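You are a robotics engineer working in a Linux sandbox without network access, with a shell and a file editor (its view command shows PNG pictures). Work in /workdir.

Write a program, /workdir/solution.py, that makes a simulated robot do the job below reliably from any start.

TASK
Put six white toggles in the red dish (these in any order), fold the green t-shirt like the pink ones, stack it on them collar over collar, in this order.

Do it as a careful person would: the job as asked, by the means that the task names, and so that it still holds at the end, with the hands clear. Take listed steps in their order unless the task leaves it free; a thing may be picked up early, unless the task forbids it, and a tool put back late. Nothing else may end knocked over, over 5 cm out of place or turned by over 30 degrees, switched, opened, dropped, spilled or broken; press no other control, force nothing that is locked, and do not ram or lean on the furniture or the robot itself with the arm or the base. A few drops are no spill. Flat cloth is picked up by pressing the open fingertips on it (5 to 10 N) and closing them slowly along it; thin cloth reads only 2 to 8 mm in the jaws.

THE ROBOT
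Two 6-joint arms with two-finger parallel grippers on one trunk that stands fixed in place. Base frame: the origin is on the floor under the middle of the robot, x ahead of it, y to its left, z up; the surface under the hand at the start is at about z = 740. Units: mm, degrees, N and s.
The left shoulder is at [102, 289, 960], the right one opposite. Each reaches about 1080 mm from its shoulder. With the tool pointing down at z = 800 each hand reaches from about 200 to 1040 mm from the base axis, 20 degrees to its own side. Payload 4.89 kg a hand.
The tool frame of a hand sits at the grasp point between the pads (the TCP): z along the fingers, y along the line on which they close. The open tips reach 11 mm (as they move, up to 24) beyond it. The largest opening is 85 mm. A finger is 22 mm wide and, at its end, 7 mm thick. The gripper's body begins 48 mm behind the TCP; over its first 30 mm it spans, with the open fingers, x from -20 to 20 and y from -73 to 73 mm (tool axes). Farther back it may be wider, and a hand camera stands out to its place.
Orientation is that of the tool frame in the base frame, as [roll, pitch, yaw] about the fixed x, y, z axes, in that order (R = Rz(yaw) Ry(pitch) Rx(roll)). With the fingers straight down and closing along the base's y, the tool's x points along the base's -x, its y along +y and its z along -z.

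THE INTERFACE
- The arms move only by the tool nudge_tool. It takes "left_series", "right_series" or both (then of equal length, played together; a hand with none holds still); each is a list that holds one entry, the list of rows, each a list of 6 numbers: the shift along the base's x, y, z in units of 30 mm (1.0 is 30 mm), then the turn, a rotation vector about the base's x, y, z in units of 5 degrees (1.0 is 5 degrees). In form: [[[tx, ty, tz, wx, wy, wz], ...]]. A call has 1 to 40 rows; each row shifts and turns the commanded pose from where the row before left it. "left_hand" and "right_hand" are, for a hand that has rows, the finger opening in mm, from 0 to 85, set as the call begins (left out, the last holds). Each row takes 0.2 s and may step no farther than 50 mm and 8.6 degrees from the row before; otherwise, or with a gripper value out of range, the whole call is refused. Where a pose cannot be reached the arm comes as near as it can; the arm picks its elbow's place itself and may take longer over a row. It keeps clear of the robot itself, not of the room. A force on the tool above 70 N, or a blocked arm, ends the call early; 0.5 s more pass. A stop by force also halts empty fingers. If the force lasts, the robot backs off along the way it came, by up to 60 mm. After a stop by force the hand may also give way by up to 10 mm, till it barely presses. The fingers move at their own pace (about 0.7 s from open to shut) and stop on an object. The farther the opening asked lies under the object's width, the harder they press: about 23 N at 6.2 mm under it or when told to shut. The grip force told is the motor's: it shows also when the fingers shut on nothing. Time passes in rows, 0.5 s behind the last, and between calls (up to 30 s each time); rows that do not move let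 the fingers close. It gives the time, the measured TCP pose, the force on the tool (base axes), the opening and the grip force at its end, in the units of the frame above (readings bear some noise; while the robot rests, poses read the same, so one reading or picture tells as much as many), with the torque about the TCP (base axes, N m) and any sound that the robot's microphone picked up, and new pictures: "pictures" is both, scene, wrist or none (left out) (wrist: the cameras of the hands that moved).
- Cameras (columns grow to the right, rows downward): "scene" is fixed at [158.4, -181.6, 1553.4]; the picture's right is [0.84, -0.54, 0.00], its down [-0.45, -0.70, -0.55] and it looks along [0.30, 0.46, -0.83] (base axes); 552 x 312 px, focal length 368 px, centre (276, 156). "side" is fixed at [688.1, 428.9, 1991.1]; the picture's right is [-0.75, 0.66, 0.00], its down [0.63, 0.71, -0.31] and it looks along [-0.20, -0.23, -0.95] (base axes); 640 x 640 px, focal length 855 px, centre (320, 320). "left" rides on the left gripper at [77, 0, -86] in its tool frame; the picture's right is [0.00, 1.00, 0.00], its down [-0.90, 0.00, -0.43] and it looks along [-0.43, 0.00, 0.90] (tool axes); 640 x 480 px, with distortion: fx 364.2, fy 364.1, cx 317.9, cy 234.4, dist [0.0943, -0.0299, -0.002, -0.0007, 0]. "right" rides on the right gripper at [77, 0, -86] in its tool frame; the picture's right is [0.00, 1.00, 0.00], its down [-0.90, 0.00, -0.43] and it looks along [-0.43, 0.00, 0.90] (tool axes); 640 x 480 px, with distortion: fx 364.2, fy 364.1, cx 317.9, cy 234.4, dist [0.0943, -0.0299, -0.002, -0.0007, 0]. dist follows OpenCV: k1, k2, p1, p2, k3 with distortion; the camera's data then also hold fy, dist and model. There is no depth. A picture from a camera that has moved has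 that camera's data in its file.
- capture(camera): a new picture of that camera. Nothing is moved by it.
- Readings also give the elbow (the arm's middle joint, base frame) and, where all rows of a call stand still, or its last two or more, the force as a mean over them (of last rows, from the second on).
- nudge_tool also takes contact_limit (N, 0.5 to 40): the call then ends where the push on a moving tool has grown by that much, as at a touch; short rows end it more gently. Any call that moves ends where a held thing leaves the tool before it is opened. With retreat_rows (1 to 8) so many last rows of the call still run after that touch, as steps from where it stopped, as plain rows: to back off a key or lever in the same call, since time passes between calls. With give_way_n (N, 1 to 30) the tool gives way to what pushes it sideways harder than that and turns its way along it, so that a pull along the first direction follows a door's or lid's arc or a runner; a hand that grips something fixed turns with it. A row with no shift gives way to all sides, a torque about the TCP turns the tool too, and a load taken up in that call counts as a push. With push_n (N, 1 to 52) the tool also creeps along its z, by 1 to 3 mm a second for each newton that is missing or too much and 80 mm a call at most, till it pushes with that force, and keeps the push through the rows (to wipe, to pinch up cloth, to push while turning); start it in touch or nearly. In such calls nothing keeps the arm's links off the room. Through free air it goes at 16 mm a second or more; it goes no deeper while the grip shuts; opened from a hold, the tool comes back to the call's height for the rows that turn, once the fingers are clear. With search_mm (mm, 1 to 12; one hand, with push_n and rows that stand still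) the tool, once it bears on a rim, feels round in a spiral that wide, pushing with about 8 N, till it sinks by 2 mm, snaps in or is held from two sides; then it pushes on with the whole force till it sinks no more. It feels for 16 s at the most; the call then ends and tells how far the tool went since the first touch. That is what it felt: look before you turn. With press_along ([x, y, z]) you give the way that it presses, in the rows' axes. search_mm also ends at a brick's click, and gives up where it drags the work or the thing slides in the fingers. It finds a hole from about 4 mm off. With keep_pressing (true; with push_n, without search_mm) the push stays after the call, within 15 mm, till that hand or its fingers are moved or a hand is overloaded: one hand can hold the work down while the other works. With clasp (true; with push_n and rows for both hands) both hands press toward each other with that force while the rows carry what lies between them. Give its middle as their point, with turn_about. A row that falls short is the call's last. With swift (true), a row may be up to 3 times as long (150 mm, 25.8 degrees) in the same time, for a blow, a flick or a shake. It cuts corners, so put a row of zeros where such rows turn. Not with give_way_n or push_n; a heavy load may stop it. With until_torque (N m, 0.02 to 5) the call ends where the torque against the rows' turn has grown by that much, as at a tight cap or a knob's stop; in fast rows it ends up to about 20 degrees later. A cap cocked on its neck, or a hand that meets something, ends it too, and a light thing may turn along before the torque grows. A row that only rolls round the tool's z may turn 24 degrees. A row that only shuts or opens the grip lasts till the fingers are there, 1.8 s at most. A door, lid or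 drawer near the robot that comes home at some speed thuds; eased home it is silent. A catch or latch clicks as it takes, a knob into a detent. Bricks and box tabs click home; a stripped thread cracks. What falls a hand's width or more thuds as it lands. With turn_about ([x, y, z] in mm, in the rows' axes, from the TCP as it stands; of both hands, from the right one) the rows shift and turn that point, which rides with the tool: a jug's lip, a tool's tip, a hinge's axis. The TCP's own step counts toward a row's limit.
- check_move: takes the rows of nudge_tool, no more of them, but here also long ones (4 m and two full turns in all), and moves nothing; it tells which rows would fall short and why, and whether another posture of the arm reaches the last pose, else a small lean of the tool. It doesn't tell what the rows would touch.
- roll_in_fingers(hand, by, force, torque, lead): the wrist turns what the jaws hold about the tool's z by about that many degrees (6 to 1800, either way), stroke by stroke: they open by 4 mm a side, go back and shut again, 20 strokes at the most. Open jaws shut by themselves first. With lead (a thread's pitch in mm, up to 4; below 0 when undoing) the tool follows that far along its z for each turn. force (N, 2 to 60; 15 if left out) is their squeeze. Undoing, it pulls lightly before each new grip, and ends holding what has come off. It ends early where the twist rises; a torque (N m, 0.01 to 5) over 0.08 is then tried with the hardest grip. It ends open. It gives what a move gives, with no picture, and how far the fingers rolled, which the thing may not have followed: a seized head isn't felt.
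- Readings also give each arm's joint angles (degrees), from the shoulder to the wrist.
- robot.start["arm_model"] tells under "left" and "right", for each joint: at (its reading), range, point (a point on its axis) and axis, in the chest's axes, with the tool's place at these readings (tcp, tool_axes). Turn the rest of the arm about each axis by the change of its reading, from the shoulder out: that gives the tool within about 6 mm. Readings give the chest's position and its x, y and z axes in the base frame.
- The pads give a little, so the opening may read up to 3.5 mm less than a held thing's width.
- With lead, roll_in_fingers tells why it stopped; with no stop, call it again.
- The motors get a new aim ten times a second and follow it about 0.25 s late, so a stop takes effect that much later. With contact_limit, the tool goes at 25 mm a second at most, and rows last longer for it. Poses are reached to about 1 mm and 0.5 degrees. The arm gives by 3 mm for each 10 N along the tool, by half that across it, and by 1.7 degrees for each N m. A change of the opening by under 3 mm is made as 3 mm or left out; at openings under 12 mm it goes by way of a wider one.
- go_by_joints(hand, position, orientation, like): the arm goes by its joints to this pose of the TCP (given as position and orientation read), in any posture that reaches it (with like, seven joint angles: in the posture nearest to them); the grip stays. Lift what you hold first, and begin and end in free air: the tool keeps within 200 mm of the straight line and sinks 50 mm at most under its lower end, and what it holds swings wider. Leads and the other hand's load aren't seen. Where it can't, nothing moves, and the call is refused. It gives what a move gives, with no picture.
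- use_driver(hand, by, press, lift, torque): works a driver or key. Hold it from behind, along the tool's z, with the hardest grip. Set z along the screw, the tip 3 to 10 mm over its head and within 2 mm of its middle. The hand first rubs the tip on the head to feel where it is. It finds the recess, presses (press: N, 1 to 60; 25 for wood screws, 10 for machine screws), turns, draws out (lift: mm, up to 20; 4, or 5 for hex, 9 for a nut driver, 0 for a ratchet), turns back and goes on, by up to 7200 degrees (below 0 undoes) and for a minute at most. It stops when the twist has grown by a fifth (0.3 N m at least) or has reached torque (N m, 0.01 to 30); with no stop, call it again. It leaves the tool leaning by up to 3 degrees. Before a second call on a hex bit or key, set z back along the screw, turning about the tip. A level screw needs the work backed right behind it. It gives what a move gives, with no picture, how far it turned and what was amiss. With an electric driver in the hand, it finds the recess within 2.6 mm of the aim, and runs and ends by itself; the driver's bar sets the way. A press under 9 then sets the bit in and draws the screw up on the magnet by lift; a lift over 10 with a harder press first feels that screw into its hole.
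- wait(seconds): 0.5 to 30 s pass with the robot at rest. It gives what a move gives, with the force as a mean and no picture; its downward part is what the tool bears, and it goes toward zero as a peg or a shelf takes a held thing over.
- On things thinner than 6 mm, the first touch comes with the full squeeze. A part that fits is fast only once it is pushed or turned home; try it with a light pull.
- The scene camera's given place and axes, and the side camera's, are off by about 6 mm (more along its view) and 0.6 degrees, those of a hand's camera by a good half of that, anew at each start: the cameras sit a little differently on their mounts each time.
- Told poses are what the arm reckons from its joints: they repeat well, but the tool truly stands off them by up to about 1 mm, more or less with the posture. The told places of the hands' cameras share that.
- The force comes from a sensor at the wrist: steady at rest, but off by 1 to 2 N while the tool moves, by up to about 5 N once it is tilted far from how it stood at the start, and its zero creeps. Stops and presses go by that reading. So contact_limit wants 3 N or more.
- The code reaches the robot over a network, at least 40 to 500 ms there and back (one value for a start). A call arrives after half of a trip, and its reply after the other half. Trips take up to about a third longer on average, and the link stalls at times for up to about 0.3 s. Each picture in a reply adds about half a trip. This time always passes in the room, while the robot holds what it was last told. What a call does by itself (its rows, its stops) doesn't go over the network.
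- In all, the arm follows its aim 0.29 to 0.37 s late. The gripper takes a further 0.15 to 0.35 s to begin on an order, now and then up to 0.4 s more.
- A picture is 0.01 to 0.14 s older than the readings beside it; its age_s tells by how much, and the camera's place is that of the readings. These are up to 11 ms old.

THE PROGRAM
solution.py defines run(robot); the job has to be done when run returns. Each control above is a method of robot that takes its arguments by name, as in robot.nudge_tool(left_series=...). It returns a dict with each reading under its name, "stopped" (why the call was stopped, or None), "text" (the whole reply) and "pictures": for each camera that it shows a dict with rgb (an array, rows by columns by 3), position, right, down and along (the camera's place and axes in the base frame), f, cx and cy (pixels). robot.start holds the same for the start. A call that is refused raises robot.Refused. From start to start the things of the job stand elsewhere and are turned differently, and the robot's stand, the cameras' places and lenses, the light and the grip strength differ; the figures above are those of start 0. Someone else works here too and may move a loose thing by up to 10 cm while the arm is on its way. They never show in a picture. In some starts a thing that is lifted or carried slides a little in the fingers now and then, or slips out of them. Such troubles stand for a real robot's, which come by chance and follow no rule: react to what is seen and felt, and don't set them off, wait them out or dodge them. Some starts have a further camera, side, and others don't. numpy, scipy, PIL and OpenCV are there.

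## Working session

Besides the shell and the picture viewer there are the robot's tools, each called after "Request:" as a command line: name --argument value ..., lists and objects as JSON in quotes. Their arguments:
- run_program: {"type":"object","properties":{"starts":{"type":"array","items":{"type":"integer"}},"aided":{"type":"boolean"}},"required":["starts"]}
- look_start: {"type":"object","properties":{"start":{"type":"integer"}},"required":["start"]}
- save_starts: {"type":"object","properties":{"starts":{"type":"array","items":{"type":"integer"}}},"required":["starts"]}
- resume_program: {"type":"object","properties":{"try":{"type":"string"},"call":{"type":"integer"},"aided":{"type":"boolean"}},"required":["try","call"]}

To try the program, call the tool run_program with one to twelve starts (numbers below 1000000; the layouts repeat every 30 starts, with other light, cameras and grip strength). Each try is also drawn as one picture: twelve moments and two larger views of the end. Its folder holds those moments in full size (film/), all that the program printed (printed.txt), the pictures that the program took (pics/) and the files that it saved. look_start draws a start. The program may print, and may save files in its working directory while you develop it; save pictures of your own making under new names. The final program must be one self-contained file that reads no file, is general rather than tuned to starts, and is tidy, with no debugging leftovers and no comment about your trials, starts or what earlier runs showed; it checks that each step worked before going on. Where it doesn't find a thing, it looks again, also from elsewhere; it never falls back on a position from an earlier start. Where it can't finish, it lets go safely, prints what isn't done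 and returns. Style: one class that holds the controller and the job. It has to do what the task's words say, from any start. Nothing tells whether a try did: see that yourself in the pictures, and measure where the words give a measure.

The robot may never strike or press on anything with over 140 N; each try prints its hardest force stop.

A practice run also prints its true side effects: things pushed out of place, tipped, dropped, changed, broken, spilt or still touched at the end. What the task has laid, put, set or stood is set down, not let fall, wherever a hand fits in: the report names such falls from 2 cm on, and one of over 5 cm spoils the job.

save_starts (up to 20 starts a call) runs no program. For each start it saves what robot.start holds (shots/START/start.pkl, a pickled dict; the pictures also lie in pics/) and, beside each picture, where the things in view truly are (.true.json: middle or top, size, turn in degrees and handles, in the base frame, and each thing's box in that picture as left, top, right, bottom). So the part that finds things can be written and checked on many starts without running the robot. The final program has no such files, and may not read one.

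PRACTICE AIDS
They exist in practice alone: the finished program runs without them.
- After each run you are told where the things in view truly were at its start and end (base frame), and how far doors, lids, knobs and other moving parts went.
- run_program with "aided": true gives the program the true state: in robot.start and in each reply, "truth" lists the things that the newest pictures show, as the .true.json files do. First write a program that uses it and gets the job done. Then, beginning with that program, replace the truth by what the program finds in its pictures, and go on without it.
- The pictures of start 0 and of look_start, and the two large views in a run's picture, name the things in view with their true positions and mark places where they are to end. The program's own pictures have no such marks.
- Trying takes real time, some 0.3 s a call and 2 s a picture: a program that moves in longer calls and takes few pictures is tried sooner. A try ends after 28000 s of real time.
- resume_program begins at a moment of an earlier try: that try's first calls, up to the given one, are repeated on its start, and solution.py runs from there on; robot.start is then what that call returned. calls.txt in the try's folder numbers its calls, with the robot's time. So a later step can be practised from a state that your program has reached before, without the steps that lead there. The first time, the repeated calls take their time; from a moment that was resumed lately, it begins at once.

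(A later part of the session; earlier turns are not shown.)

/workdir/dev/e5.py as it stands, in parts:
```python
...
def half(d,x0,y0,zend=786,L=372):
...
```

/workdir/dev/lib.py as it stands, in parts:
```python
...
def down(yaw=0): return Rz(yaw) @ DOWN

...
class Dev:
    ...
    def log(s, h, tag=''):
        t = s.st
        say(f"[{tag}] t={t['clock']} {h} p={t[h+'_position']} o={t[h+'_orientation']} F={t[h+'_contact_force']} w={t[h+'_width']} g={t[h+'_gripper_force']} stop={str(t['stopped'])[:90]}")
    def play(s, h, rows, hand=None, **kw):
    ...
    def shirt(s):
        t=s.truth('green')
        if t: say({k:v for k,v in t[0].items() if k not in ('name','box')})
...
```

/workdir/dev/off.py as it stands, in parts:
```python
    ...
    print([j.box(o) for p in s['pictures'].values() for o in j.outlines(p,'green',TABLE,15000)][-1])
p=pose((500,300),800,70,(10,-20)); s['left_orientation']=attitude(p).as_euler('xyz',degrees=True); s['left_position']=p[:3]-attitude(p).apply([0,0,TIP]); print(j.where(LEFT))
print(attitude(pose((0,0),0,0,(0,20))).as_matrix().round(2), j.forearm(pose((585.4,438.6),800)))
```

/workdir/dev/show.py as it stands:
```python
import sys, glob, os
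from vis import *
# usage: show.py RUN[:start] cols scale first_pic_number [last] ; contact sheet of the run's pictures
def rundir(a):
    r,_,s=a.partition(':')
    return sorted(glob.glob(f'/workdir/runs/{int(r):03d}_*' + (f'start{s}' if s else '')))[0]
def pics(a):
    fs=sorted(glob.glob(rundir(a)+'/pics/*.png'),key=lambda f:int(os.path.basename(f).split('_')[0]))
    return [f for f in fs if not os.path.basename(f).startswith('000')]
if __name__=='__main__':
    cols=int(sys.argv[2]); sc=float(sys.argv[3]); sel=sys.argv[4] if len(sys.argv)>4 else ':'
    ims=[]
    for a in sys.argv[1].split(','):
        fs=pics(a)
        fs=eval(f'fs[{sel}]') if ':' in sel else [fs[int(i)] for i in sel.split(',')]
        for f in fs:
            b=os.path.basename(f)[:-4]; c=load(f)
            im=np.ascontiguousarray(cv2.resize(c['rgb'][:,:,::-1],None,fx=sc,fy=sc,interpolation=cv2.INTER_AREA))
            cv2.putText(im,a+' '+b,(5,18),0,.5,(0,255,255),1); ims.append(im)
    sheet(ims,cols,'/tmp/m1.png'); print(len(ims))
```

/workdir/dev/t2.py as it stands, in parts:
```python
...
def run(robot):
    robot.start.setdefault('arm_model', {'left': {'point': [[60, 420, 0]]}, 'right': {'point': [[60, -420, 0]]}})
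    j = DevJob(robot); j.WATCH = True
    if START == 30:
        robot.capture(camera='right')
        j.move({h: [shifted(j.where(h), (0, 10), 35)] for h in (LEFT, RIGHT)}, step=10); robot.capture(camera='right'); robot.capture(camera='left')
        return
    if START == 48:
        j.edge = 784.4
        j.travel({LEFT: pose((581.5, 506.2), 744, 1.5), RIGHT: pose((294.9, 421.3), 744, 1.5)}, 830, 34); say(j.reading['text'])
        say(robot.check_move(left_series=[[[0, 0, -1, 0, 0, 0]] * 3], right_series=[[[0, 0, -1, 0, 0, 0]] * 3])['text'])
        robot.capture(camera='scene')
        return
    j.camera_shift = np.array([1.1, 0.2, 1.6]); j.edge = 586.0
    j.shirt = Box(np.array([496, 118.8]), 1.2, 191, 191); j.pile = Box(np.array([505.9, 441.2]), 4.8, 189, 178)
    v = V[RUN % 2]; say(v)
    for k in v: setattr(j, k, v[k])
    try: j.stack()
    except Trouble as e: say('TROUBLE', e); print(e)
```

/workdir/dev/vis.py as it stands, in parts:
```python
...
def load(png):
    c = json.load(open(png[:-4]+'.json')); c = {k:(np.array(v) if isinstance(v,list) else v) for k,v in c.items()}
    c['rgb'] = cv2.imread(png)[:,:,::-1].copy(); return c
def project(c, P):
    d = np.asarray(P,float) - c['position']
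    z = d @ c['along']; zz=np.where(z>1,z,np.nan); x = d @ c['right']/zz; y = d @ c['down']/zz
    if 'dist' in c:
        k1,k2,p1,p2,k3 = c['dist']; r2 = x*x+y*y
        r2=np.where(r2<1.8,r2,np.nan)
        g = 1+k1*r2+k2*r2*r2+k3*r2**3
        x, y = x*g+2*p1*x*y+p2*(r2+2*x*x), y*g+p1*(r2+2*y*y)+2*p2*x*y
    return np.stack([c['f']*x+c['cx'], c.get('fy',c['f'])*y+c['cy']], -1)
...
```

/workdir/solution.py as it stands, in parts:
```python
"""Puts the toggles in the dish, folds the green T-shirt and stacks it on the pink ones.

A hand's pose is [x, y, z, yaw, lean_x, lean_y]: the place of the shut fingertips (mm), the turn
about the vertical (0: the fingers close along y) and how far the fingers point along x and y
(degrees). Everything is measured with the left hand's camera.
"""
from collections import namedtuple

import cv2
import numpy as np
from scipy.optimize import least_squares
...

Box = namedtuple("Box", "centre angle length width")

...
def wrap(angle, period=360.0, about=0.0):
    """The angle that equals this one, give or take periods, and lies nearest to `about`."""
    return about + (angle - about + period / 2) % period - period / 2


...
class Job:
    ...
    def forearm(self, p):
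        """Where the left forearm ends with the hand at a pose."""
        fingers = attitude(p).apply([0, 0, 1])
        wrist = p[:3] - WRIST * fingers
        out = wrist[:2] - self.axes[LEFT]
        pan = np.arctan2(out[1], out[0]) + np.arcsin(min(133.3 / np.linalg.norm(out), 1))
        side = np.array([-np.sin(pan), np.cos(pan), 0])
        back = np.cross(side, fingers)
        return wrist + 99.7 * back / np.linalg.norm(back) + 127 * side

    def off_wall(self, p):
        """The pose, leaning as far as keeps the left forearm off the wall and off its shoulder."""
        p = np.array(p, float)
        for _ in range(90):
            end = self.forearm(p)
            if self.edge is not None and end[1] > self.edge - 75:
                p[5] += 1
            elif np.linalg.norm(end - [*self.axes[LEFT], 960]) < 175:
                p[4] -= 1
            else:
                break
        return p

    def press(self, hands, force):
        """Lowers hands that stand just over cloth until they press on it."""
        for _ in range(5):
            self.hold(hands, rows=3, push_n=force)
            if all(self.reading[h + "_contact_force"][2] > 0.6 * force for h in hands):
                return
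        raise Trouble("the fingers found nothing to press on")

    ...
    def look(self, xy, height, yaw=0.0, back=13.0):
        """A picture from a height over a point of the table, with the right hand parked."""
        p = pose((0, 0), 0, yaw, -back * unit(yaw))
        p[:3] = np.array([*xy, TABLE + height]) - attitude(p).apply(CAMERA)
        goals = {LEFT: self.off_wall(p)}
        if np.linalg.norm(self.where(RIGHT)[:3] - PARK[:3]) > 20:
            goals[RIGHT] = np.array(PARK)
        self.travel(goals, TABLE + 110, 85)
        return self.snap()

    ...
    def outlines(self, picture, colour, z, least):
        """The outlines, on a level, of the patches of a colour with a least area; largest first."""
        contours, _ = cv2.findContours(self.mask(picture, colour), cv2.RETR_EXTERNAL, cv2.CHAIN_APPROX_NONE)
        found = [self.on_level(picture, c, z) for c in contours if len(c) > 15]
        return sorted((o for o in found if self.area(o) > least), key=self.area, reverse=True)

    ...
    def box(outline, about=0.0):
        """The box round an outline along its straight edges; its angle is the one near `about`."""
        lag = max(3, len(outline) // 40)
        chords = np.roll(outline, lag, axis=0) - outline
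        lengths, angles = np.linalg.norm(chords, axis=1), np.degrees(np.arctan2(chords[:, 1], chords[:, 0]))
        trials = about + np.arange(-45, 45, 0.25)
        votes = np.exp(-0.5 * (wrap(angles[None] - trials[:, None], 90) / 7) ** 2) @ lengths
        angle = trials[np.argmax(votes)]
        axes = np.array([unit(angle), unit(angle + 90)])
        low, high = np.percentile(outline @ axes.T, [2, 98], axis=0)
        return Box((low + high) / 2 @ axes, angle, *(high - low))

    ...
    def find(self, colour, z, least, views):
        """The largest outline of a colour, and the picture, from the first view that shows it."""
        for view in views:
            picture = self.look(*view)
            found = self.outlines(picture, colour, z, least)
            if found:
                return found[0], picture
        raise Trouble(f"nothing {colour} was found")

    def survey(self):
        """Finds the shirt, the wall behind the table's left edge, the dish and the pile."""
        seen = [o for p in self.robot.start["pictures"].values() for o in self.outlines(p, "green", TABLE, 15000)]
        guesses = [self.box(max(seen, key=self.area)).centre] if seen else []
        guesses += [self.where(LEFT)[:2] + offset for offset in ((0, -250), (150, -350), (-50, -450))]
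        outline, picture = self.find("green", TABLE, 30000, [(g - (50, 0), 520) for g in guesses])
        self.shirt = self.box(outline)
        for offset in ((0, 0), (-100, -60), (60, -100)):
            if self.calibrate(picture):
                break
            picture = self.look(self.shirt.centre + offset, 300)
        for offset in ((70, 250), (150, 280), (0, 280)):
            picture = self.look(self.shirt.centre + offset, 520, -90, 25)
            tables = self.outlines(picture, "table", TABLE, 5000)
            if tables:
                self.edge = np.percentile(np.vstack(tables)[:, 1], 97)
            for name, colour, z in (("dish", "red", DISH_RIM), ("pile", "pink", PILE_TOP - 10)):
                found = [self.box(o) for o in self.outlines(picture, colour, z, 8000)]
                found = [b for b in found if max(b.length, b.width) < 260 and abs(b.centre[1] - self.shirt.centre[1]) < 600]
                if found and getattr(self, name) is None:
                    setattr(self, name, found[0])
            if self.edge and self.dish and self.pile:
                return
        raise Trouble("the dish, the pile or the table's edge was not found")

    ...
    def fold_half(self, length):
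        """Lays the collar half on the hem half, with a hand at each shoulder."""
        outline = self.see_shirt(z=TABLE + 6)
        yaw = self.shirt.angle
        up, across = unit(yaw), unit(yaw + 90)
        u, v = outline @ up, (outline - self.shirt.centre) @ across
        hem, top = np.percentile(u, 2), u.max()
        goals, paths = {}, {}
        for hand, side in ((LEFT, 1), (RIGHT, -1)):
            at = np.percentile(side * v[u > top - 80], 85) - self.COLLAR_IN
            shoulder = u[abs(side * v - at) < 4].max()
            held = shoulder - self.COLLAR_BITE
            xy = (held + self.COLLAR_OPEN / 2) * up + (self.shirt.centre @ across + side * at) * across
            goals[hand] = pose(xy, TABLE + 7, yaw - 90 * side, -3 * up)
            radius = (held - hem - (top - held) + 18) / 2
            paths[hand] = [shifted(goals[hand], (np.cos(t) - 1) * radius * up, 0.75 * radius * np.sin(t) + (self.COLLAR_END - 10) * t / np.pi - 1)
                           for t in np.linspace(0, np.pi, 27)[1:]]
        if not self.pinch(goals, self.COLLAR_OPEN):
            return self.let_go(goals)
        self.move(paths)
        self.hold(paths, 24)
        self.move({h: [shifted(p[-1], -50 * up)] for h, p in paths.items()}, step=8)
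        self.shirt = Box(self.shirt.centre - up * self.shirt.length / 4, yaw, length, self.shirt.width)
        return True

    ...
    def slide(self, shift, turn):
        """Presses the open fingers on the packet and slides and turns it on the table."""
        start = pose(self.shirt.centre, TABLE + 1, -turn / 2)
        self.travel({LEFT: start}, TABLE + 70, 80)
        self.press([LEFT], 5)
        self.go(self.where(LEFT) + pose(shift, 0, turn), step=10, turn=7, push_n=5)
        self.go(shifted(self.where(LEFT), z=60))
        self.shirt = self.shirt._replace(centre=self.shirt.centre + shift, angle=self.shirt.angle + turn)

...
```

View /tmp/m1.png

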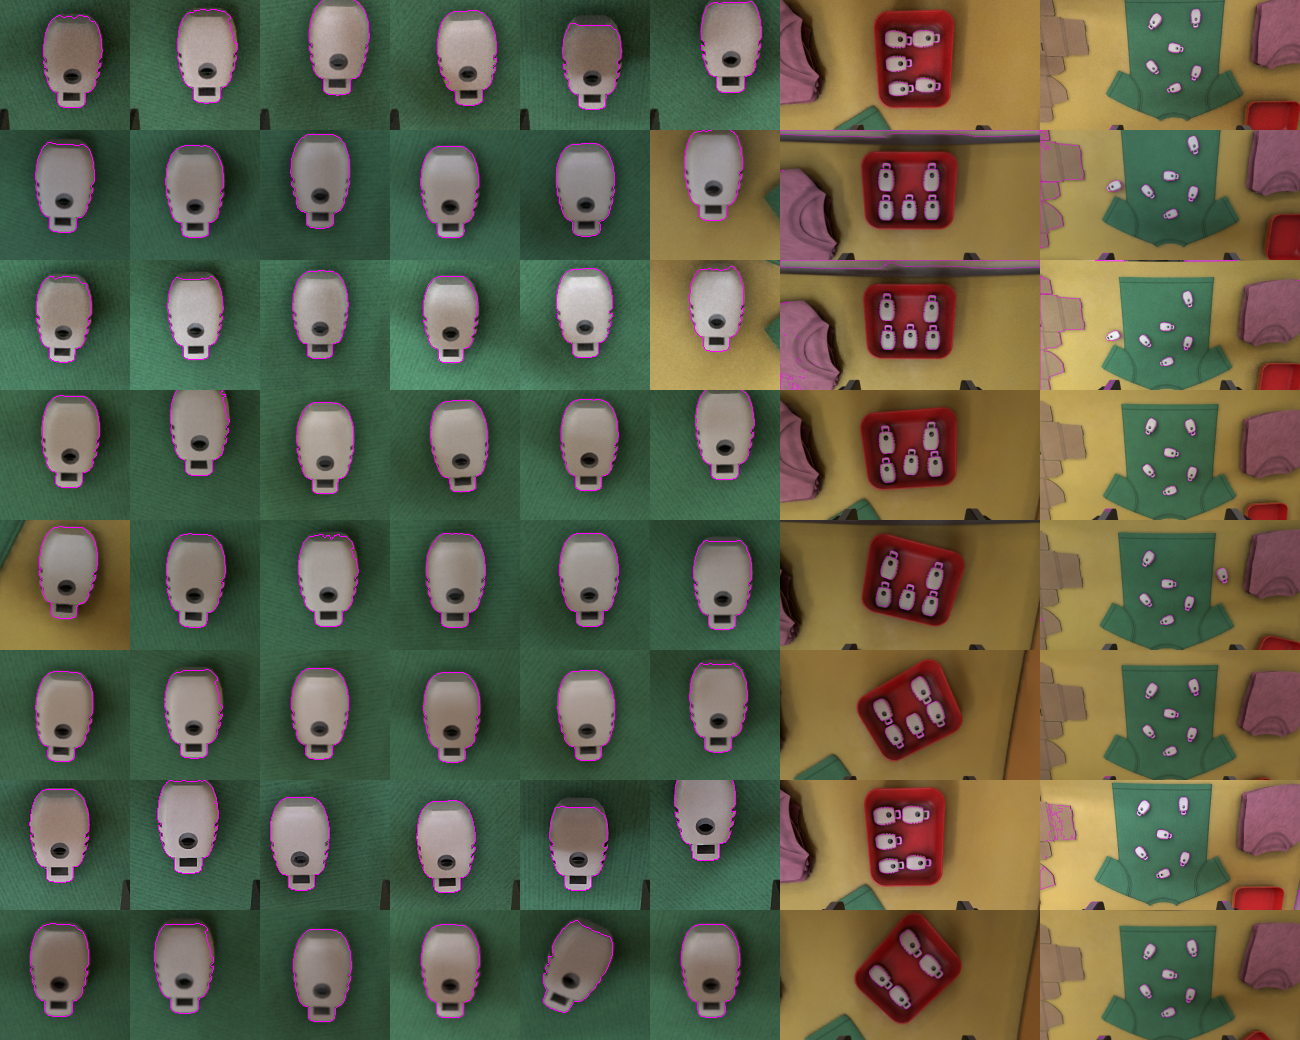

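```bash
cd /workdir/dev; cp core.py core_v1.py; python3 - <<'EOF'
import pickle, numpy as np
from scipy.spatial.transform import Rotation as R
for s in (0,3,7,11,14,19):
    d=pickle.load(open(f'/workdir/shots/{s}/start.pkl','rb')); t=R.from_euler('xyz',d['left_orientation'],degrees=True); p=d['pictures']['left']
    print(s,t.inv().apply(p['position']-np.array(d['left_position'])).round(1),t.inv().apply(p['along']).round(3),round(p['f'],1))
EOF
cat > core.py <<'EOF'
"""Puts the toggles in the dish, folds the green T-shirt and stacks it on the pink ones.

The shirt lies on its front, collar away from the robot. Both hands fold its sides in and lay
its collar half on its hem half. The left hand then turns this packet round on the table, with
the open fingers pressed on it, and draws it by its edge onto the pile.

A hand's pose is [x, y, z, yaw, lean_x, lean_y]: the place of the shut fingertips (mm), the turn
about the vertical (0: the fingers close along y) and how far the fingers point along x and y
(degrees). Everything is measured with the left hand's camera.
"""
from collections import namedtuple

import cv2
import numpy as np
from scipy.optimize import least_squares
from scipy.spatial.transform import Rotation

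LEFT, RIGHT = "left", "right"
TABLE = 740.0

# The robot.
DOWN = Rotation.from_euler("y", 180, degrees=True)
TIP = 24.0                  # shut fingertips beyond the TCP
WRIST = 266.0               # from the fingertips back to the wrist's centre
CAMERA = np.array([77.0, 0.0, -86.0])
FINGER_MARKS = np.array([[-11.0, -44.2, 11.0], [-11.0, 44.2, 11.0], [8.6, 48.0, 11.0]])
PARK = np.array([420.0, -330.0, 1000.0, 0.0, 0.0, 0.0])

# Ranges of hue (degrees) and saturation (0 to 255), and the least brightness (of the median).
COLOURS = {
    "green": [((85, 185), (45, 255), 0.3)],
    "pink": [((-50, 8), (65, 150), 0.3)],
    "red": [((-15, 12), (160, 255), 0.3)],
    "table": [((32, 62), (95, 255), 0.3)],
    "colourful": [((-90, 270), (60, 255), 0.0)],
    "white": [((-90, 270), (0, 56), 0.9)],
    "shaded white": [((-90, 70), (0, 85), 0.7), ((70, 270), (0, 45), 0.7)],
}

# The things.
TOGGLES = 6
TOGGLE_MIDDLE = 12.0        # over what it lies on
TOGGLE_AREA = 1100.0
DISH_FLOOR, DISH_RIM = TABLE + 4, TABLE + 35
PILE_TOP = TABLE + 40

# Cloth is pinched at its edge, with one finger beside it and the other a bite's length on it.
SIDE_OPENING = 42.0
SIDE_BITE = {LEFT: 25.0, RIGHT: 30.0}       # the left hand takes the cuff, the right one the hem
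SIDE_ROUNDING = {LEFT: 9.0, RIGHT: 2.0}     # how far a side's edge ends up inside its fold line
SIDE_SWEEP = {LEFT: 55.0, RIGHT: 45.0}
SHOULDER_OPENING, SHOULDER_BITE, SHOULDER_INSET = 46.0, 36.0, 20.0
TOW_OPENING, TOW_BITE = 56.0, 42.0
TOW_LEAD = 27.0             # of the packet's edge over the fingertips, once it is let go
TOW_START = 275.0           # from the pile's middle to the packet's
TOW_PATH = ((246, 30), (196, 85), (136, 105), (86, 102), (41, 75), (11, 38), (0, 18))  # to go, height

Box = namedtuple("Box", "centre angle length width")
Toggle = namedtuple("Toggle", "centre angle pixel")


def unit(angle):
    return np.array([np.cos(np.radians(angle)), np.sin(np.radians(angle))])


def axes(angle):
    """The directions along an angle and to the left of it, as rows."""
    return np.array([unit(angle), unit(angle + 90)])


def wrap(angle, period=360.0, about=0.0):
    """The angle that equals this one, give or take periods, and lies nearest to `about`."""
    return about + (angle - about + period / 2) % period - period / 2


def pose(xy, z, yaw=0.0, lean=(0.0, 0.0)):
    return np.array([xy[0], xy[1], z, yaw, lean[0], lean[1]], float)


def shifted(p, xy=(0.0, 0.0), z=0.0):
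    return p + pose(xy, z)


def attitude(p):
    lean = Rotation.from_rotvec([p[5], -p[4], 0], degrees=True)
    return lean * Rotation.from_euler("z", p[3], degrees=True) * DOWN


class Job:
    def __init__(self, robot):
        self.robot = robot
        self.reading = robot.start
        self.shoulder = np.array(robot.start["arm_model"][LEFT]["point"][0][:2])
        self.camera_fix = np.zeros(6)       # shift and turn of the left camera, in the tool's axes
        self.wall = None                    # y of the table's left edge
        self.shirt = self.dish = self.pile = None
        self.undone = []

    # ------------------------------------------------------------------ moving

    def where(self, hand):
        turn = Rotation.from_euler("xyz", self.reading[hand + "_orientation"], degrees=True)
        fingers = turn.apply([0, 0, 1])
        lean = np.degrees(fingers[:2] / np.sinc(np.arccos(min(-fingers[2], 1)) / np.pi))
        p = pose((0, 0), 0, 0, lean)
        p[3] = -(attitude(p).inv() * turn).as_rotvec(degrees=True)[2]
        p[:3] = np.array(self.reading[hand + "_position"]) + TIP * fingers
        return p

    def width(self, hand):
        return self.reading[hand + "_width"]

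    def rows(self, paths, step, turn):
        """The rows that take the hands, in step with each other, through their lists of poses."""
        tracks = {hand: [self.where(hand)] for hand in paths}
        for goals in zip(*paths.values()):
            legs = [np.asarray(goal) - track[-1] for goal, track in zip(goals, tracks.values())]
            count = max(max(np.linalg.norm(leg[:3]) / step, np.linalg.norm(leg[3:]) / turn) for leg in legs)
            count = max(1, int(np.ceil(count)))
            for leg, track in zip(legs, tracks.values()):
                track.extend([track[-1] + leg * (i + 1) / count for i in range(count)])
        rows = {}
        for hand, track in tracks.items():
            turns = Rotation.concatenate([attitude(p) for p in track])
            tcp = np.array(track)[:, :3] - turns.apply([0, 0, TIP])
            spins = (turns[1:] * turns[:-1].inv()).as_rotvec(degrees=True)
            rows[hand] = np.hstack([np.diff(tcp, axis=0) / 30, spins / 5]).tolist()
        return rows

    def send(self, rows, opening=None, **options):
        """Plays rows, given per hand; returns why they ended early, or None."""
        for first in range(0, len(next(iter(rows.values()))), 40):
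            call = {hand + "_series": [r[first:first + 40]] for hand, r in rows.items()}
            if opening is not None:
                call.update({hand + "_hand": float(opening) for hand in rows})
            self.reading = self.robot.nudge_tool(**call, **options)
            if self.reading["stopped"]:
                return self.reading["stopped"]
            if "out of reach" in self.reading["text"]:
                return "a pose is out of reach"
        return None

    def move(self, paths, opening=None, step=45.0, turn=8.0, **options):
        return self.send(self.rows(paths, step, turn), opening, **options)

    def go(self, *path, **options):
        return self.move({LEFT: path}, **options)

    def hold(self, hands, opening=None, rows=1, **options):
        return self.send({hand: [[0.0] * 6] * rows for hand in hands}, opening, **options)

    def rise(self, hands, height, step=45.0):
        return self.move({hand: [shifted(self.where(hand), z=height)] for hand in hands}, step=step)

    def route(self, goals, height):
        """Paths to poses: straight up, across at no less than a height, and down."""
        paths = {}
        for hand, goal in goals.items():
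            up, over = self.where(hand), np.array(goal, float)
            up[2], over[2] = max(up[2], height), max(over[2], height)
            across = [up + (over - up) * f for f in (0, 0.25, 0.5, 0.75, 1)]
            paths[hand] = [self.off_wall(p) if hand == LEFT else p for p in across] + [goal]
        return paths

    def travel(self, goals, height, opening=None):
        stopped = self.move(self.route(goals, height), opening)
        if stopped:
            raise RuntimeError(stopped)

    def reachable(self, goals):
        rows = self.rows(self.route(goals, TABLE + 90), 300, 45)
        return "short" not in self.robot.check_move(**{hand + "_series": [r] for hand, r in rows.items()})["text"]

    def forearm(self, p):
        """Where the left forearm ends with the hand at a pose."""
        fingers = attitude(p).apply([0, 0, 1])
        wrist = p[:3] - WRIST * fingers
        out = wrist[:2] - self.shoulder
        pan = np.arctan2(out[1], out[0]) + np.arcsin(min(133.3 / np.linalg.norm(out), 1))
        side = np.array([-np.sin(pan), np.cos(pan), 0])
        back = np.cross(side, fingers)
        return wrist + 99.7 * back / np.linalg.norm(back) + 127 * side

    def off_wall(self, p):
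        """The pose, leaning as far as keeps the left forearm off the wall and off its shoulder."""
        p = np.array(p, float)
        for _ in range(90):
            end = self.forearm(p)
            if self.wall is not None and end[1] > self.wall - 75:
                p[5] += 1
            elif np.linalg.norm(end - [*self.shoulder, 960]) < 175:
                p[4] -= 1
            else:
                break
        return p

    def press(self, hands, force):
        """Lowers hands that stand just over cloth until they press on it."""
        for _ in range(8):
            self.hold(hands, rows=3, push_n=force)
            if all(self.reading[hand + "_contact_force"][2] > 0.6 * force for hand in hands):
                return
        raise RuntimeError("the fingers found nothing to press on")

    def pinch(self, goals, opening, force=6.0):
        """Pinches up cloth at poses. Unless every hand has some, all let go again."""
        self.travel(goals, TABLE + 90, opening)
        self.press(goals, force)
        self.hold(goals, 0, rows=3, push_n=force)
        if len(self.holding(goals)) == len(goals):
            return True
        self.rise(goals, 5)
        self.hold(goals, 30)
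        self.rise(goals, 50, step=15)
        return False

    def holding(self, hands):
        return [hand for hand in hands if self.width(hand) > 0.7]

    def carry(self, paths, step):
        """Takes pinched cloth along paths; a hand that loses it rises clear and stays behind."""
        while paths and self.move(paths, step=step):
            kept = self.holding(paths)
            if len(kept) == len(paths):
                raise RuntimeError(self.reading["stopped"] or "a pose is out of reach")
            hand = next(iter(paths))
            done = int(np.argmin([np.linalg.norm((p - self.where(hand))[:3]) for p in paths[hand]]))
            self.rise([hand for hand in paths if hand not in kept], 40)
            paths = {hand: paths[hand][done:] for hand in kept}
        return list(paths)

    # ------------------------------------------------------------------ seeing

    def snap(self):
        return dict(self.robot.capture(camera=LEFT)["pictures"][LEFT], tool=attitude(self.where(LEFT)))

    def look(self, xy, height, yaw=0.0, back=13.0, opening=85.0):
        """A picture from a height over a point of the table, with the right hand parked."""
        p = pose((0, 0), 0, yaw, -back * unit(yaw))
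        p[:3] = np.array([*xy, TABLE + height]) - attitude(p).apply(CAMERA - [0, 0, TIP])
        goals = {LEFT: self.off_wall(p)}
        if np.linalg.norm((self.where(RIGHT) - PARK)[:3]) > 20:
            goals[RIGHT] = PARK
        self.move(self.route(goals, TABLE + 110), opening)
        return self.snap()

    def rays(self, picture, pixels):
        """The camera's place and the directions of pixels."""
        lens = np.array([[picture["f"], 0, picture["cx"]],
                         [0, picture.get("fy", picture["f"]), picture["cy"]], [0, 0, 1]])
        flat = cv2.undistortPoints(np.asarray(pixels, float).reshape(-1, 1, 2), lens,
                                   np.asarray(picture.get("dist", np.zeros(5)), float))[:, 0]
        rays = flat[:, :1] * picture["right"] + flat[:, 1:] * picture["down"] + picture["along"]
        if "tool" not in picture:
            return picture["position"], rays
        shift, turn = picture["tool"].apply(self.camera_fix.reshape(2, 3))
        return picture["position"] + shift, Rotation.from_rotvec(turn, degrees=True).apply(rays)

    def on_level(self, picture, pixels, z):
        if not len(pixels):
            return np.zeros((0, 2))
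        origin, rays = self.rays(picture, pixels)
        return (origin + rays * (z - origin[2]) / np.minimum(rays[:, 2:], -0.05))[:, :2]

    @staticmethod
    def mask(picture, colour):
        hsv = cv2.cvtColor(cv2.GaussianBlur(picture["rgb"], (0, 0), 0.9), cv2.COLOR_RGB2HSV_FULL)
        hue, saturation, value = wrap(hsv[..., 0] * 360.0 / 256, 360, 90), hsv[..., 1], hsv[..., 2]
        found = np.zeros(hue.shape, np.uint8)
        for hues, saturations, brightness in COLOURS[colour]:
            found |= ((hue >= hues[0]) & (hue <= hues[1]) & (value > brightness * np.median(value))
                      & (saturation >= saturations[0]) & (saturation <= saturations[1]))
        return cv2.morphologyEx(found, cv2.MORPH_OPEN, np.ones((3, 3)))

    def contours(self, picture, colour):
        found, _ = cv2.findContours(self.mask(picture, colour), cv2.RETR_EXTERNAL, cv2.CHAIN_APPROX_NONE)
        return [contour[:, 0] for contour in found if len(contour) > 15]

    def outlines(self, picture, colour, z, least):
        """The outlines, on a level, of the patches of a colour with a least area; largest first."""
        found = [self.on_level(picture, contour, z) for contour in self.contours(picture, colour)]
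        return sorted((o for o in found if self.area(o) > least), key=self.area, reverse=True)

    def points(self, picture, colour, z):
        """Where, on a level, every fourth pixel of a colour lies."""
        return self.on_level(picture, 2 * np.argwhere(self.mask(picture, colour)[::2, ::2])[:, ::-1], z)

    @staticmethod
    def area(outline):
        return cv2.contourArea(outline.astype(np.float32))

    @staticmethod
    def box(outline, about=0.0):
        """The box round an outline along its straight edges; its angle is the one near `about`."""
        chords = np.roll(outline, max(3, len(outline) // 40), axis=0) - outline
        lengths, angles = np.linalg.norm(chords, axis=1), np.degrees(np.arctan2(chords[:, 1], chords[:, 0]))
        trials = about + np.arange(-45, 45, 0.25)
        votes = np.exp(-0.5 * (wrap(angles[None] - trials[:, None], 90) / 7) ** 2) @ lengths
        angle = trials[np.argmax(votes)]
        low, high = np.percentile(outline @ axes(angle).T, [2, 98], axis=0)
        return Box((low + high) / 2 @ axes(angle), angle, *(high - low))

    @staticmethod
    def inside(box, points, margin=0.0):
        off = abs((points - box.centre) @ axes(box.angle).T)
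        return np.all(off < np.array([box.length, box.width]) / 2 + margin, axis=-1)

    def find(self, colour, z, least, views, **options):
        """The largest outline of a colour, and the picture, from the first view that shows it."""
        for view in views:
            picture = self.look(*view, **options)
            found = self.outlines(picture, colour, z, least)
            if found:
                return found[0], picture
        raise RuntimeError(f"nothing {colour} was found")

    @staticmethod
    def fingertips(picture):
        """Pixels on the inner faces of the open fingers and on their end, or None."""
        rgb = cv2.GaussianBlur(picture["rgb"], (0, 0), 0.8).astype(int)
        dark = (np.ptp(rgb, axis=2) < 26) & (rgb.max(axis=2) < 125)
        dark = cv2.morphologyEx(dark.astype(np.uint8), cv2.MORPH_OPEN, np.ones((5, 5)))
        inner, tops = [], []
        for first, pick in ((130, np.max), (390, np.min)):
            count, labels, stats, _ = cv2.connectedComponentsWithStats(dark[260:390, first:first + 120])
            if count < 2:
                return None
            rows, columns = np.nonzero(labels == 1 + np.argmax(stats[1:, cv2.CC_STAT_AREA]))
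            inner.append((pick(columns) + first, rows.min() + 295))
            tops.append(rows.min() + 260)
        if min(tops) <= 262 or abs(tops[0] - tops[1]) > 8:
            return None
        return inner + [(inner[1][0] + 25, np.mean(tops))]

    def calibrate(self, first, second):
        """Corrects the camera's place and aim by the fingertips and by toggles seen from two sides."""
        tips = [(picture, self.fingertips(picture)) for picture in (first, second)]
        tips = [(picture, pixels) for picture, pixels in tips if pixels]
        others = self.toggles(second)
        pairs = np.array([(a.pixel, b.pixel) for a in self.toggles(first) for b in others
                          if np.linalg.norm(a.centre - b.centre) < 28]).reshape(-1, 2, 2)

        def misses(fix):
            self.camera_fix = fix
            found = [fix / [5, 5, 5, 0.5, 0.5, 0.3]]
            for picture, pixels in tips:
                view = np.array([picture["right"], picture["down"], picture["along"]])
                marks = picture["tool"].apply(FINGER_MARKS - CAMERA - fix[:3]) @ view.T
                seen = self.rays(picture, pixels)[1] @ view.T
                off = marks[:, :2] / marks[:, 2:] - seen[:, :2] / seen[:, 2:]
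                found.append(picture["f"] * off[[0, 1, 2], [0, 0, 1]])
            level = TABLE + TOGGLE_MIDDLE
            found.append((self.on_level(first, pairs[:, 0], level) - self.on_level(second, pairs[:, 1], level)).ravel())
            return np.concatenate(found)

        self.camera_fix = least_squares(misses, np.zeros(6), loss="soft_l1", f_scale=2).x

    def survey(self):
        """Finds the shirt, the wall behind the table's left edge, the dish and the pile."""
        seen = [o for p in self.robot.start["pictures"].values() for o in self.outlines(p, "green", TABLE, 15000)]
        guesses = [self.box(max(seen, key=self.area)).centre] if seen else []
        guesses += [self.where(LEFT)[:2] + offset for offset in ((0, -250), (150, -350), (-50, -450))]
        outline, picture = self.find("green", TABLE, 30000, [(g - (50, 0), 520) for g in guesses])
        self.shirt = self.box(outline)
        self.calibrate(picture, self.look(self.shirt.centre - (30, -40), 520, -90))
        for offset in ((70, 250), (150, 280), (0, 280), (100, 150)):
            picture = self.look(self.shirt.centre + offset, 520, -90, 25)
            tables = self.outlines(picture, "table", TABLE, 5000)
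            if tables:
                self.wall = np.percentile(np.vstack(tables)[:, 1], 97)
            self.dish = self.dish or self.spot(picture, "red", DISH_RIM)
            self.pile = self.pile or self.spot(picture, "pink", PILE_TOP - 10)
            if self.wall and self.dish and self.pile:
                return
        raise RuntimeError("the dish, the pile or the table's edge was not found")

    def spot(self, picture, colour, z):
        """The box of a thing of a colour, about a hand long, on the table near the shirt."""
        for box in map(self.box, self.outlines(picture, colour, z, 8000)):
            if max(box.length, box.width) < 260 and np.linalg.norm(box.centre - self.shirt.centre) < 620:
                return box
        return None

    def measure(self, box, colour, z, height, **options):
        """A thing's box, and the picture, from straight over it; it is followed if it was moved."""
        for _ in range(3):
            views = [(box.centre + (0, 20), height, -90), (box.centre - (0, 100), 560, -90, 25)]
            outline, picture = self.find(colour, z, 5000, views, **options)
            box, before = self.box(outline), box
            if np.linalg.norm(box.centre - before.centre) < 12:
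                break
        return box, picture

    def see_shirt(self, height=520, z=TABLE + 3):
        views = [(self.shirt.centre - (0.1 * height, 0), height), (self.shirt.centre - (80, 0), height + 100)]
        outline, _ = self.find("green", z, 12000, views)
        self.shirt = self.box(outline)
        return outline

    # ------------------------------------------------------------------ toggles

    def toggles(self, picture, colour="white", level=TABLE):
        """The toggles that a picture shows outside the dish."""
        colourful, found = self.mask(picture, "colourful"), []
        for contour in self.contours(picture, colour):
            middle = contour.mean(axis=0)
            around = np.clip(middle + 1.6 * (contour - middle), 0, np.array(colourful.shape[::-1]) - 1).astype(int)
            count = round(self.area(self.on_level(picture, contour, level + TOGGLE_MIDDLE)) / TOGGLE_AREA + 0.1)
            if not 1 <= count <= 3 or colourful[around[:, 1], around[:, 0]].mean() < 0.6:
                continue
            filled = cv2.fillPoly(np.zeros_like(colourful), [contour], 1)
            pixels = np.argwhere(filled)[:, ::-1]
            points = self.on_level(picture, pixels, level + TOGGLE_MIDDLE)
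            _, labels, _ = cv2.kmeans(points.astype(np.float32), count, None, (cv2.TERM_CRITERIA_MAX_ITER, 20, 0),
                                      3, cv2.KMEANS_PP_CENTERS)
            for part in labels.T == np.arange(count)[:, None]:
                spread, ways = np.linalg.eigh(np.cov(points[part].T))
                if 3.5 < np.sqrt(spread[0]) and 8 < np.sqrt(spread[1]) < 18:
                    angle = np.degrees(np.arctan2(ways[1, 1], ways[0, 1]))
                    found.append(Toggle(points[part].mean(axis=0), angle, pixels[part].mean(axis=0)))
        return [toggle for toggle in found if self.is_loose(toggle.centre)]

    def is_loose(self, xy):
        if self.dish and (self.inside(self.dish, xy) or xy[1] > self.wall):
            return False
        return np.linalg.norm(xy - self.shirt.centre) < 650 and xy[1] > self.shirt.centre[1] - 400

    def see_dish(self, **options):
        """Measures the dish; returns how many toggles it holds and the hand's pose at a free place."""
        dish, picture = self.measure(self.dish, "red", DISH_RIM, 300, **options)
        if dish.length < dish.width:
            dish = Box(dish.centre, dish.angle + 90, dish.width, dish.length)
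        self.dish, level = dish, DISH_FLOOR + TOGGLE_MIDDLE
        count = sum(max(1, round(self.area(o) / TOGGLE_AREA)) for o in self.outlines(picture, "shaded white", level, 450)
                    if self.inside(dish, o, 5).all())
        white, yaw = self.points(picture, "white", level), wrap(dish.angle + 90, 180, 20)
        places = [dish.centre + np.array([a, b]) @ axes(dish.angle) for a in (-40, 40, 0) for b in (-25, 25)]
        taken = [self.inside(Box(place, dish.angle, 30, 40), white).sum() for place in places]
        return count, self.off_wall(pose(places[int(np.argmin(np.maximum(taken, 30)))], DISH_FLOOR + 2, yaw))

    def dish_moved(self):
        """Whether the table shows where the dish was."""
        picture = self.snap()
        return self.inside(self.dish, self.points(picture, "table", DISH_RIM), -9).sum() > 150

    def pick_toggle(self, toggle, lengthwise):
        level = PILE_TOP if self.inside(self.pile, toggle.centre) else TABLE
        turn, opening = (90, 70) if lengthwise else (0, 50)
        for _ in range(3):
            above = self.off_wall(pose(toggle.centre, level + 70, wrap(toggle.angle + turn, 180, 10)))
            self.travel({LEFT: above}, TABLE + 70, opening)
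            near = self.toggles(self.snap(), "shaded white", level)
            if not near:
                return False
            toggle = min(near, key=lambda t: np.linalg.norm(t.centre - above[:2]))
            if np.linalg.norm(toggle.centre - above[:2]) < 12:
                break
        else:
            return False
        grip = self.off_wall(pose(toggle.centre, level + 5, wrap(toggle.angle + turn, 180, above[3])))
        grip[2] += opening / 2 * abs(attitude(grip).apply([0, 1, 0])[2])
        self.go(shifted(grip, z=28))
        self.go(grip, step=5, contact_limit=6)
        if self.where(LEFT)[2] < grip[2] + 5:
            self.hold([LEFT], 0)
            if self.width(LEFT) > 12:
                return True
            self.hold([LEFT], opening)
        self.rise([LEFT], 60)
        return False

    def place_toggle(self, place):
        """Takes the held toggle low over the table to a place in the dish and sets it down."""
        for tries_left in (3, 2, 1, 0):
            place = shifted(place, z=22 * np.sin(np.radians(np.linalg.norm(place[4:]))))
            up, over = self.where(LEFT), shifted(place, z=DISH_RIM + 10 - DISH_FLOOR)
            up[2] = max(DISH_RIM + 12, up[2] + 15)
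            self.go(*[self.off_wall(up + (over - up) * f) for f in np.linspace(0, 1, 6)])
            if self.width(LEFT) < 12:
                return
            if not (tries_left and self.dish_moved()):
                self.go(place, step=5, contact_limit=4)
                if not tries_left or self.where(LEFT)[2] < place[2] + 14:
                    break
            place = self.see_dish(opening=None)[1]
        self.hold([LEFT], max(self.width(LEFT), 20) + 7)
        back = self.where(LEFT)
        back[:3] -= attitude(back).apply([0, 0, 55])
        self.go(back)

    def clear_toggles(self):
        """Puts loose toggles in the dish till it holds them all; tells whether it does."""
        failures = 0
        for _ in range(TOGGLES + 10):
            count, place = self.see_dish()
            centre = self.shirt.centre
            views = [(centre - (50, 0), 520)]
            if count < TOGGLES:
                views += [(self.dish.centre - (50, 130), 480, -90), (centre + (150, 0), 450), (centre - (0, 100), 450, -90),
                          (self.pile.centre - (0, 40), 450, -90, 25), (centre - (50, 0), 380, 60)]
            loose = next(filter(None, (self.toggles(self.look(*view)) for view in views)), None)
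            if not loose:
                return count >= TOGGLES
            loose.sort(key=lambda toggle: np.linalg.norm(toggle.centre - self.dish.centre))
            if self.pick_toggle(loose[failures % len(loose)], lengthwise=failures % 3 == 2):
                failures = 0
                self.place_toggle(place)
            else:
                failures += 1
        raise RuntimeError("a toggle could not be picked up")

    # ------------------------------------------------------------------ folding

    def room_needed(self):
        """How far the shirt has to go to the right for both arms to reach every place of the folds."""
        frame, yaw = axes(self.shirt.angle), self.shirt.angle
        ahead, aside = self.shirt.length / 2, self.shirt.width / 2
        stations = [((ahead / 2, aside, 0), (-ahead, aside * 2 / 3, 0)),
                    ((ahead, 68, -90), (ahead, -68, 90)), ((-ahead, 68, -90), (-ahead, -68, 90))]
        for drag in range(0, 180, 20):
            middle = self.shirt.centre + (25 - drag) * frame[1]
            if all(self.reachable({hand: pose(middle + np.array([u, v]) @ frame, TABLE, yaw + turn)
                                   for hand, (u, v, turn) in zip((LEFT, RIGHT), station)}) for station in stations):
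                return drag
        raise RuntimeError("the arms cannot reach the shirt")

    def fold_side(self, side, width, drag=0.0):
        """Folds a side (-1 right, 1 left) in till the body has a width, after a drag outward."""
        for attempt in range(5):
            outline = self.see_shirt()
            up, out = axes(self.shirt.angle) * [[1], [side]]
            u, v = outline @ up, outline @ out
            hem = np.percentile(u, 2)
            body = (u > hem + 15) & (u < hem + 180)
            edge = np.percentile(v[body], 25) + width
            cuff = np.argsort(np.where(u > hem + 200, v, -np.inf))[-4:]
            ends = {LEFT: (u[cuff].mean() + 2, v[cuff].mean()), RIGHT: (hem + 15, np.percentile(v[u < hem + 60], 92))}
            ends = {hand: end for hand, end in ends.items() if end[1] - edge > 35}
            if not ends:
                return
            deeper = 4 * attempt
            opening = SIDE_OPENING + deeper
            held = {hand: b - SIDE_BITE[hand] - deeper for hand, (_, b) in ends.items()}
            goals = {hand: pose(ends[hand][0] * up + (held[hand] + opening / 2) * out, TABLE + 4, self.shirt.angle,
                                -1.5 * out) for hand in ends}
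            if not self.pinch(goals, opening):
                continue
            if drag:
                goals = {hand: shifted(goal, drag * out) for hand, goal in goals.items()}
                self.carry({hand: [shifted(goal, (10 - drag) * out, 12), shifted(goal, z=12)]
                            for hand, goal in goals.items()}, 15)
                self.shirt, drag = self.shirt._replace(centre=self.shirt.centre + drag * out), 0.0
            paths = {}
            for hand in self.holding(goals):
                radius = max(held[hand] - edge - SIDE_ROUNDING[hand], 10)
                last = 15 if hand == RIGHT else 17 + 2 * side
                paths[hand] = [shifted(goals[hand], (np.cos(t) - 1) * radius * out, 0.85 * radius * np.sin(t) + last * t / np.pi)
                               for t in np.linspace(0, np.pi, 21)[1:]]
            hands = self.carry(paths, 25)
            if hands:
                self.hold(hands, 24)
                self.move({hand: [shifted(paths[hand][-1], -SIDE_SWEEP[hand] * out)] for hand in hands}, step=8)
        raise RuntimeError("a side of the shirt could not be folded in")

    def fold_half(self):
        """Lays the collar half on the hem half, with a hand at each shoulder."""
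        for attempt in range(4):
            outline = self.see_shirt(z=TABLE + 6)
            if self.shirt.length < 1.3 * self.pile.length:
                return
            up, across = axes(self.shirt.angle)
            u, v = ((outline - self.shirt.centre) @ axes(self.shirt.angle).T).T
            hem, top, opening = np.percentile(u, 2), u.max(), SHOULDER_OPENING + 5 * attempt
            goals, paths = {}, {}
            for hand, side in ((LEFT, 1), (RIGHT, -1)):
                aside = max(np.percentile(side * v[u > top - 80], 85) - SHOULDER_INSET, 64)
                held = u[abs(side * v - aside) < 6].max() - SHOULDER_BITE - 5 * attempt
                xy = self.shirt.centre + (held + opening / 2) * up + side * aside * across
                goals[hand] = pose(xy, TABLE + 7, self.shirt.angle - 90 * side, -3 * up)
                radius = held - (hem + top) / 2 + 9
                paths[hand] = [shifted(goals[hand], (np.cos(t) - 1) * radius * up, 0.75 * radius * np.sin(t) + 18 * t / np.pi)
                               for t in np.linspace(0, np.pi, 27)[1:]]
            hands = self.pinch(goals, opening) and self.carry(paths, 45)
            if hands:
                self.hold(hands, 24)
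                self.move({hand: [shifted(paths[hand][-1], z=7), shifted(paths[hand][-1], -50 * up, 12)] for hand in hands},
                          step=8)
        raise RuntimeError("the shirt could not be folded in half")

    def fold(self):
        outline = self.see_shirt()
        u, v = (outline @ axes(self.shirt.angle).T).T
        body = np.ptp(np.percentile(v[(u > u.min() + 25) & (u < u.min() + 180)], [25, 75]))
        self.fold_side(-1, (body + self.pile.width) / 2, self.room_needed())
        self.fold_side(1, self.pile.width)
        self.fold_half()

    # ------------------------------------------------------------------ stacking

    def slide(self, shift, turn):
        """Presses the open fingers on the packet and slides and turns it on the table."""
        self.travel({LEFT: pose(self.shirt.centre, TABLE + 1, -turn / 2)}, TABLE + 70, 80)
        self.press([LEFT], 5)
        start, change = self.where(LEFT), pose(shift, 0, 1.02 * turn)
        off_edge = (30.0 if abs(turn) > 45 else 0.0, 0.0)
        self.go(*[shifted(start + change * f, off_edge) for f in (0.2, 0.8)], start + change, step=12, turn=7, push_n=5)
        self.rise([LEFT], 60)
        self.shirt = self.shirt._replace(centre=self.shirt.centre + shift)

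    def line_up(self, turn):
        """Brings the packet beside the pile and square with it, after a turn."""
        for _ in range(5):
            self.pile, _ = self.measure(self.pile, "pink", PILE_TOP - 10, 370)
            self.see_shirt(330, TABLE + 12)
            shift = self.pile.centre - TOW_START * unit(self.pile.angle + 90) - self.shirt.centre
            turn += self.pile.angle - self.shirt.angle
            if np.linalg.norm(shift) < 10 and abs(turn) < 3.5:
                return
            self.slide(shift, turn)
            turn = 0.0
        raise RuntimeError("the folded shirt could not be lined up with the pile")

    def tow(self):
        """Draws the packet by its left edge onto the pile: high enough to leave the pile in place,
        and low enough for its other edge to stay supported, so that the fold there keeps."""
        packet, pile = self.shirt, self.pile
        ahead = unit(pile.angle + 90)
        xy = packet.centre + (packet.width / 2 - TOW_BITE + TOW_OPENING / 2) * ahead
        if not self.pinch({LEFT: pose(xy, TABLE + 6, packet.angle)}, TOW_OPENING, 8.0):
            return False
        end = pile.centre + (packet.width / 2 - TOW_LEAD) * ahead
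        path = [self.off_wall(pose(end - to_go * ahead, PILE_TOP + min(height, packet.width - 82), pile.angle))
                for to_go, height in TOW_PATH]
        if not self.carry({LEFT: path}, 14):
            return False
        self.go(shifted(self.where(LEFT), z=-22), step=3, contact_limit=3)
        self.hold([LEFT], 30)
        self.rise([LEFT], 60, step=10)
        return True

    def stack(self):
        self.line_up(180.0)
        for _ in range(3):
            if self.tow():
                break
            self.line_up(0.0)
        self.shirt, _ = self.measure(self.pile, "green", PILE_TOP + 10, 370)

    # ------------------------------------------------------------------ the job

    def do(self):
        self.survey()
        self.clear_toggles()
        self.fold()
        self.stack()
EOF
cat > devtail.py <<'EOF'

import os, traceback
_LOG = open('log.txt', 'w')
def say(*a):
    print(*[np.round(x, 1).tolist() if isinstance(x, (np.ndarray, float, np.floating)) else x for x in a], file=_LOG, flush=True)
def bx(b): return None if b is None else [np.round(b.centre,1).tolist()]+[round(float(x),1) for x in b[1:]]
class DevJob(Job):
    def send(self, rows, opening=None, **options):
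        r = super().send(rows, opening, **options)
        t = self.reading
        say(' ', t['clock'], len(next(iter(rows.values()))), opening, options or '', *[x for h in rows for x in (h[0], self.where(h), 'F', t[h+'_contact_force'][2], 'w', t[h+'_width'], t[h+'_gripper_force'])], 'TOUCH' if r and 'as much as was asked' in r else 'STOP ' + r[:200] if r else '')
        if r == 'a pose is out of reach': say([l for l in t['text'].split('\n') if 'reach' in l])
        return r
    def snap(self):
        rep = self.robot.capture(camera=LEFT); self.truth = rep.get('truth') or []
        return dict(rep["pictures"][LEFT], tool=attitude(self.where(LEFT)))
    def tell(self):
        for t in self.truth:
            if 'green' in str(t.get('name', t)): say('TRUE', {k: v for k, v in t.items() if k not in ('box', 'name', 'boxes')})
    def see_shirt(self, *a, **k):
        o = super().see_shirt(*a, **k); say('SHIRT', bx(self.shirt), 'area', round(self.area(o))); self.tell(); return o
    def see_dish(self, **k):
        o = super().see_dish(**k); say('DISH', bx(self.dish), o[0]); return o
    def measure(self, box, colour, *a, **k):
        o = super().measure(box, colour, *a, **k)
        if colour != 'red': say('MEAS', colour, bx(o[0]))
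        if colour == 'green': self.tell()
        return o
    def survey(self):
        super().survey(); say('SURVEY', np.round(self.camera_fix, 2).tolist(), self.wall, bx(self.shirt), bx(self.dish), bx(self.pile))
    def toggles(self, p, *a):
        t = super().toggles(p, *a); say('TOG', [(np.round(c).tolist(), round(a)) for c, a, _ in t]); return t
    def room_needed(self):
        r = super().room_needed(); say('DRAG', r); return r
    def dish_moved(self):
        r = super().dish_moved()
        if r: say('DISHMOVED')
        return r
EOF
cat > t1.py <<'EOF'
def run(robot):
    j = DevJob(robot)
    try: j.do()
    except Exception as e: say('TROUBLE', traceback.format_exc()); print(e)
EOF
cat > off2.py <<'EOF'
from vis import *
from show import *
from core import *
import time
J=Job.__new__(Job); J.camera_fix=np.zeros(6); J.dish=None
for r in ('10:0','10:14','14:44','14:49','14:42','14:48','14:30','14:46'):
    fs=[f for f in pics(r) if 'left' in f]
    c=load(fs[0]); J.shirt=J.box(J.outlines(c,'green',740,30000)[0]); t0=time.time()
    print(r,[(t.centre.round().tolist(),round(t.angle)) for t in J.toggles(c)], round(time.time()-t0,2))
    near=[f for f in fs if load(f)['position'][2]<940][:6]
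    print('   near',[len(J.toggles(load(f),'shaded white')) for f in near],[round(J.area(o)) for f in near[:3] for o in J.outlines(load(f),'shaded white',752,500)[:1]],[round(J.area(o)) for o in J.outlines(c,'white',752,400) if J.area(o)<3000])
    dish=[f for f in fs if abs(load(f)['position'][2]-1040)<9]
    out=[]
    for f in dish[:7]:
        c=load(f); d=J.box(J.outlines(c,'red',775,5000)[0]); out.append([round(J.area(o)) for o in J.outlines(c,'shaded white',756,450) if J.inside(d,o,5).all()])
    print('   dish',out[-1])
EOF
python3 off2.py
```

```text
0 [ 76.8  -0.4 -87.2] [-0.431 -0.     0.902] 364.2
3 [ 76.8  -0.5 -87.1] [-0.43   0.     0.903] 364.2
7 [ 76.5   0.7 -87.6] [-0.43  -0.     0.903] 364.2
11 [ 75.8   0.3 -86. ] [-0.43  -0.001  0.903] 364.2
14 [ 76.7  -0.7 -87.4] [-0.431  0.     0.903] 364.2
19 [ 76.7  -0.5 -87.6] [-0.431 -0.001  0.902] 364.2
10:0 [([517.0, 125.0], 110), ([461.0, 196.0], 164), ([444.0, 46.0], -140), ([385.0, 123.0], 82), ([305.0, 62.0], 138), ([295.0, 186.0], -178)] 0.04
   near [3, 3, 4, 1, 2, 3] [1336, 1384, 1297] [976, 940, 906, 903, 877, 867]
   dish [1142, 1045, 998, 969, 879]
10:14 [([666.0, 114.0], 111), ([594.0, 185.0], 165), ([589.0, 32.0], -138), ([575.0, -74.0], 113), ([542.0, 109.0], 86), ([450.0, 178.0], -159)] 0.03
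   near [4, 3, 2, 1, 2, 3] [1311, 1343, 1273] [1070, 1044, 992, 935, 907, 844]
   dish [1005, 916, 908, 897, 889]
14:44 [([665.0, 113.0], 109), ([594.0, 185.0], 165), ([588.0, 35.0], -141), ([574.0, -68.0], 112), ([542.0, 108.0], 85), ([454.0, 181.0], -160)] 0.04
   near [3, 3, 2, 2, 2, 5] [1205, 1134, 1119] [1015, 981, 976, 961, 911, 878, 834]
   dish [917, 855, 840, 838, 823]
14:49 [([663.0, 260.0], 109), ([598.0, 336.0], 167), ([589.0, 185.0], -142), ([531.0, 259.0], 80), ([449.0, 324.0], -155), ([449.0, 198.0], 151)] 0.05
   near [3, 3, 3, 1, 2, 1] [1275, 1286, 1249] [1052, 1004, 928, 898, 885, 881]
   dish [1039, 1032, 951, 915, 861]
14:42 [([566.0, 267.0], 112), ([502.0, 341.0], 166), ([492.0, 189.0], -143), ([440.0, 265.0], 87), ([411.0, 446.0], -152), ([361.0, 204.0], 146)] 0.05
   near [2, 3, 3, 3, 2, 2] [1438, 1309, 1368] [981, 943, 941, 905, 879, 842]
   dish [931, 909, 906, 884, 812]
14:48 [([568.0, 314.0], 111), ([504.0, 386.0], 166), ([496.0, 236.0], -141), ([438.0, 310.0], 80), ([364.0, 252.0], 144), ([353.0, 387.0], -157)] 0.03
   near [3, 3, 4, 2, 2, 2] [1247, 1310, 1260] [907, 894, 877, 876, 858, 847]
   dish [1033, 1024, 896, 862, 828]
14:30 [([511.0, 101.0], 111), ([455.0, 172.0], 164), ([437.0, 22.0], -142), ([379.0, 98.0], 80), ([298.0, 39.0], 138), ([289.0, 163.0], -178)] 0.03
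   near [4, 3, 4, 2, 2, 2] [1304, 1266, 1353] [955, 931, 916, 906, 871, 867, 466]
   dish [1098, 1069, 1039, 891, 875]
14:46 [([721.0, 110.0], 110), ([656.0, 184.0], 167), ([643.0, 28.0], -146), ([589.0, 106.0], 80), ([517.0, 46.0], 146), ([504.0, 183.0], -161)] 0.04
   near [2, 3, 4, 2, 4, 1] [1283, 1416, 1303] [2969, 1079, 919, 904, 890, 860, 815, 585]
   dish [1072, 1055, 1018, 952]
```

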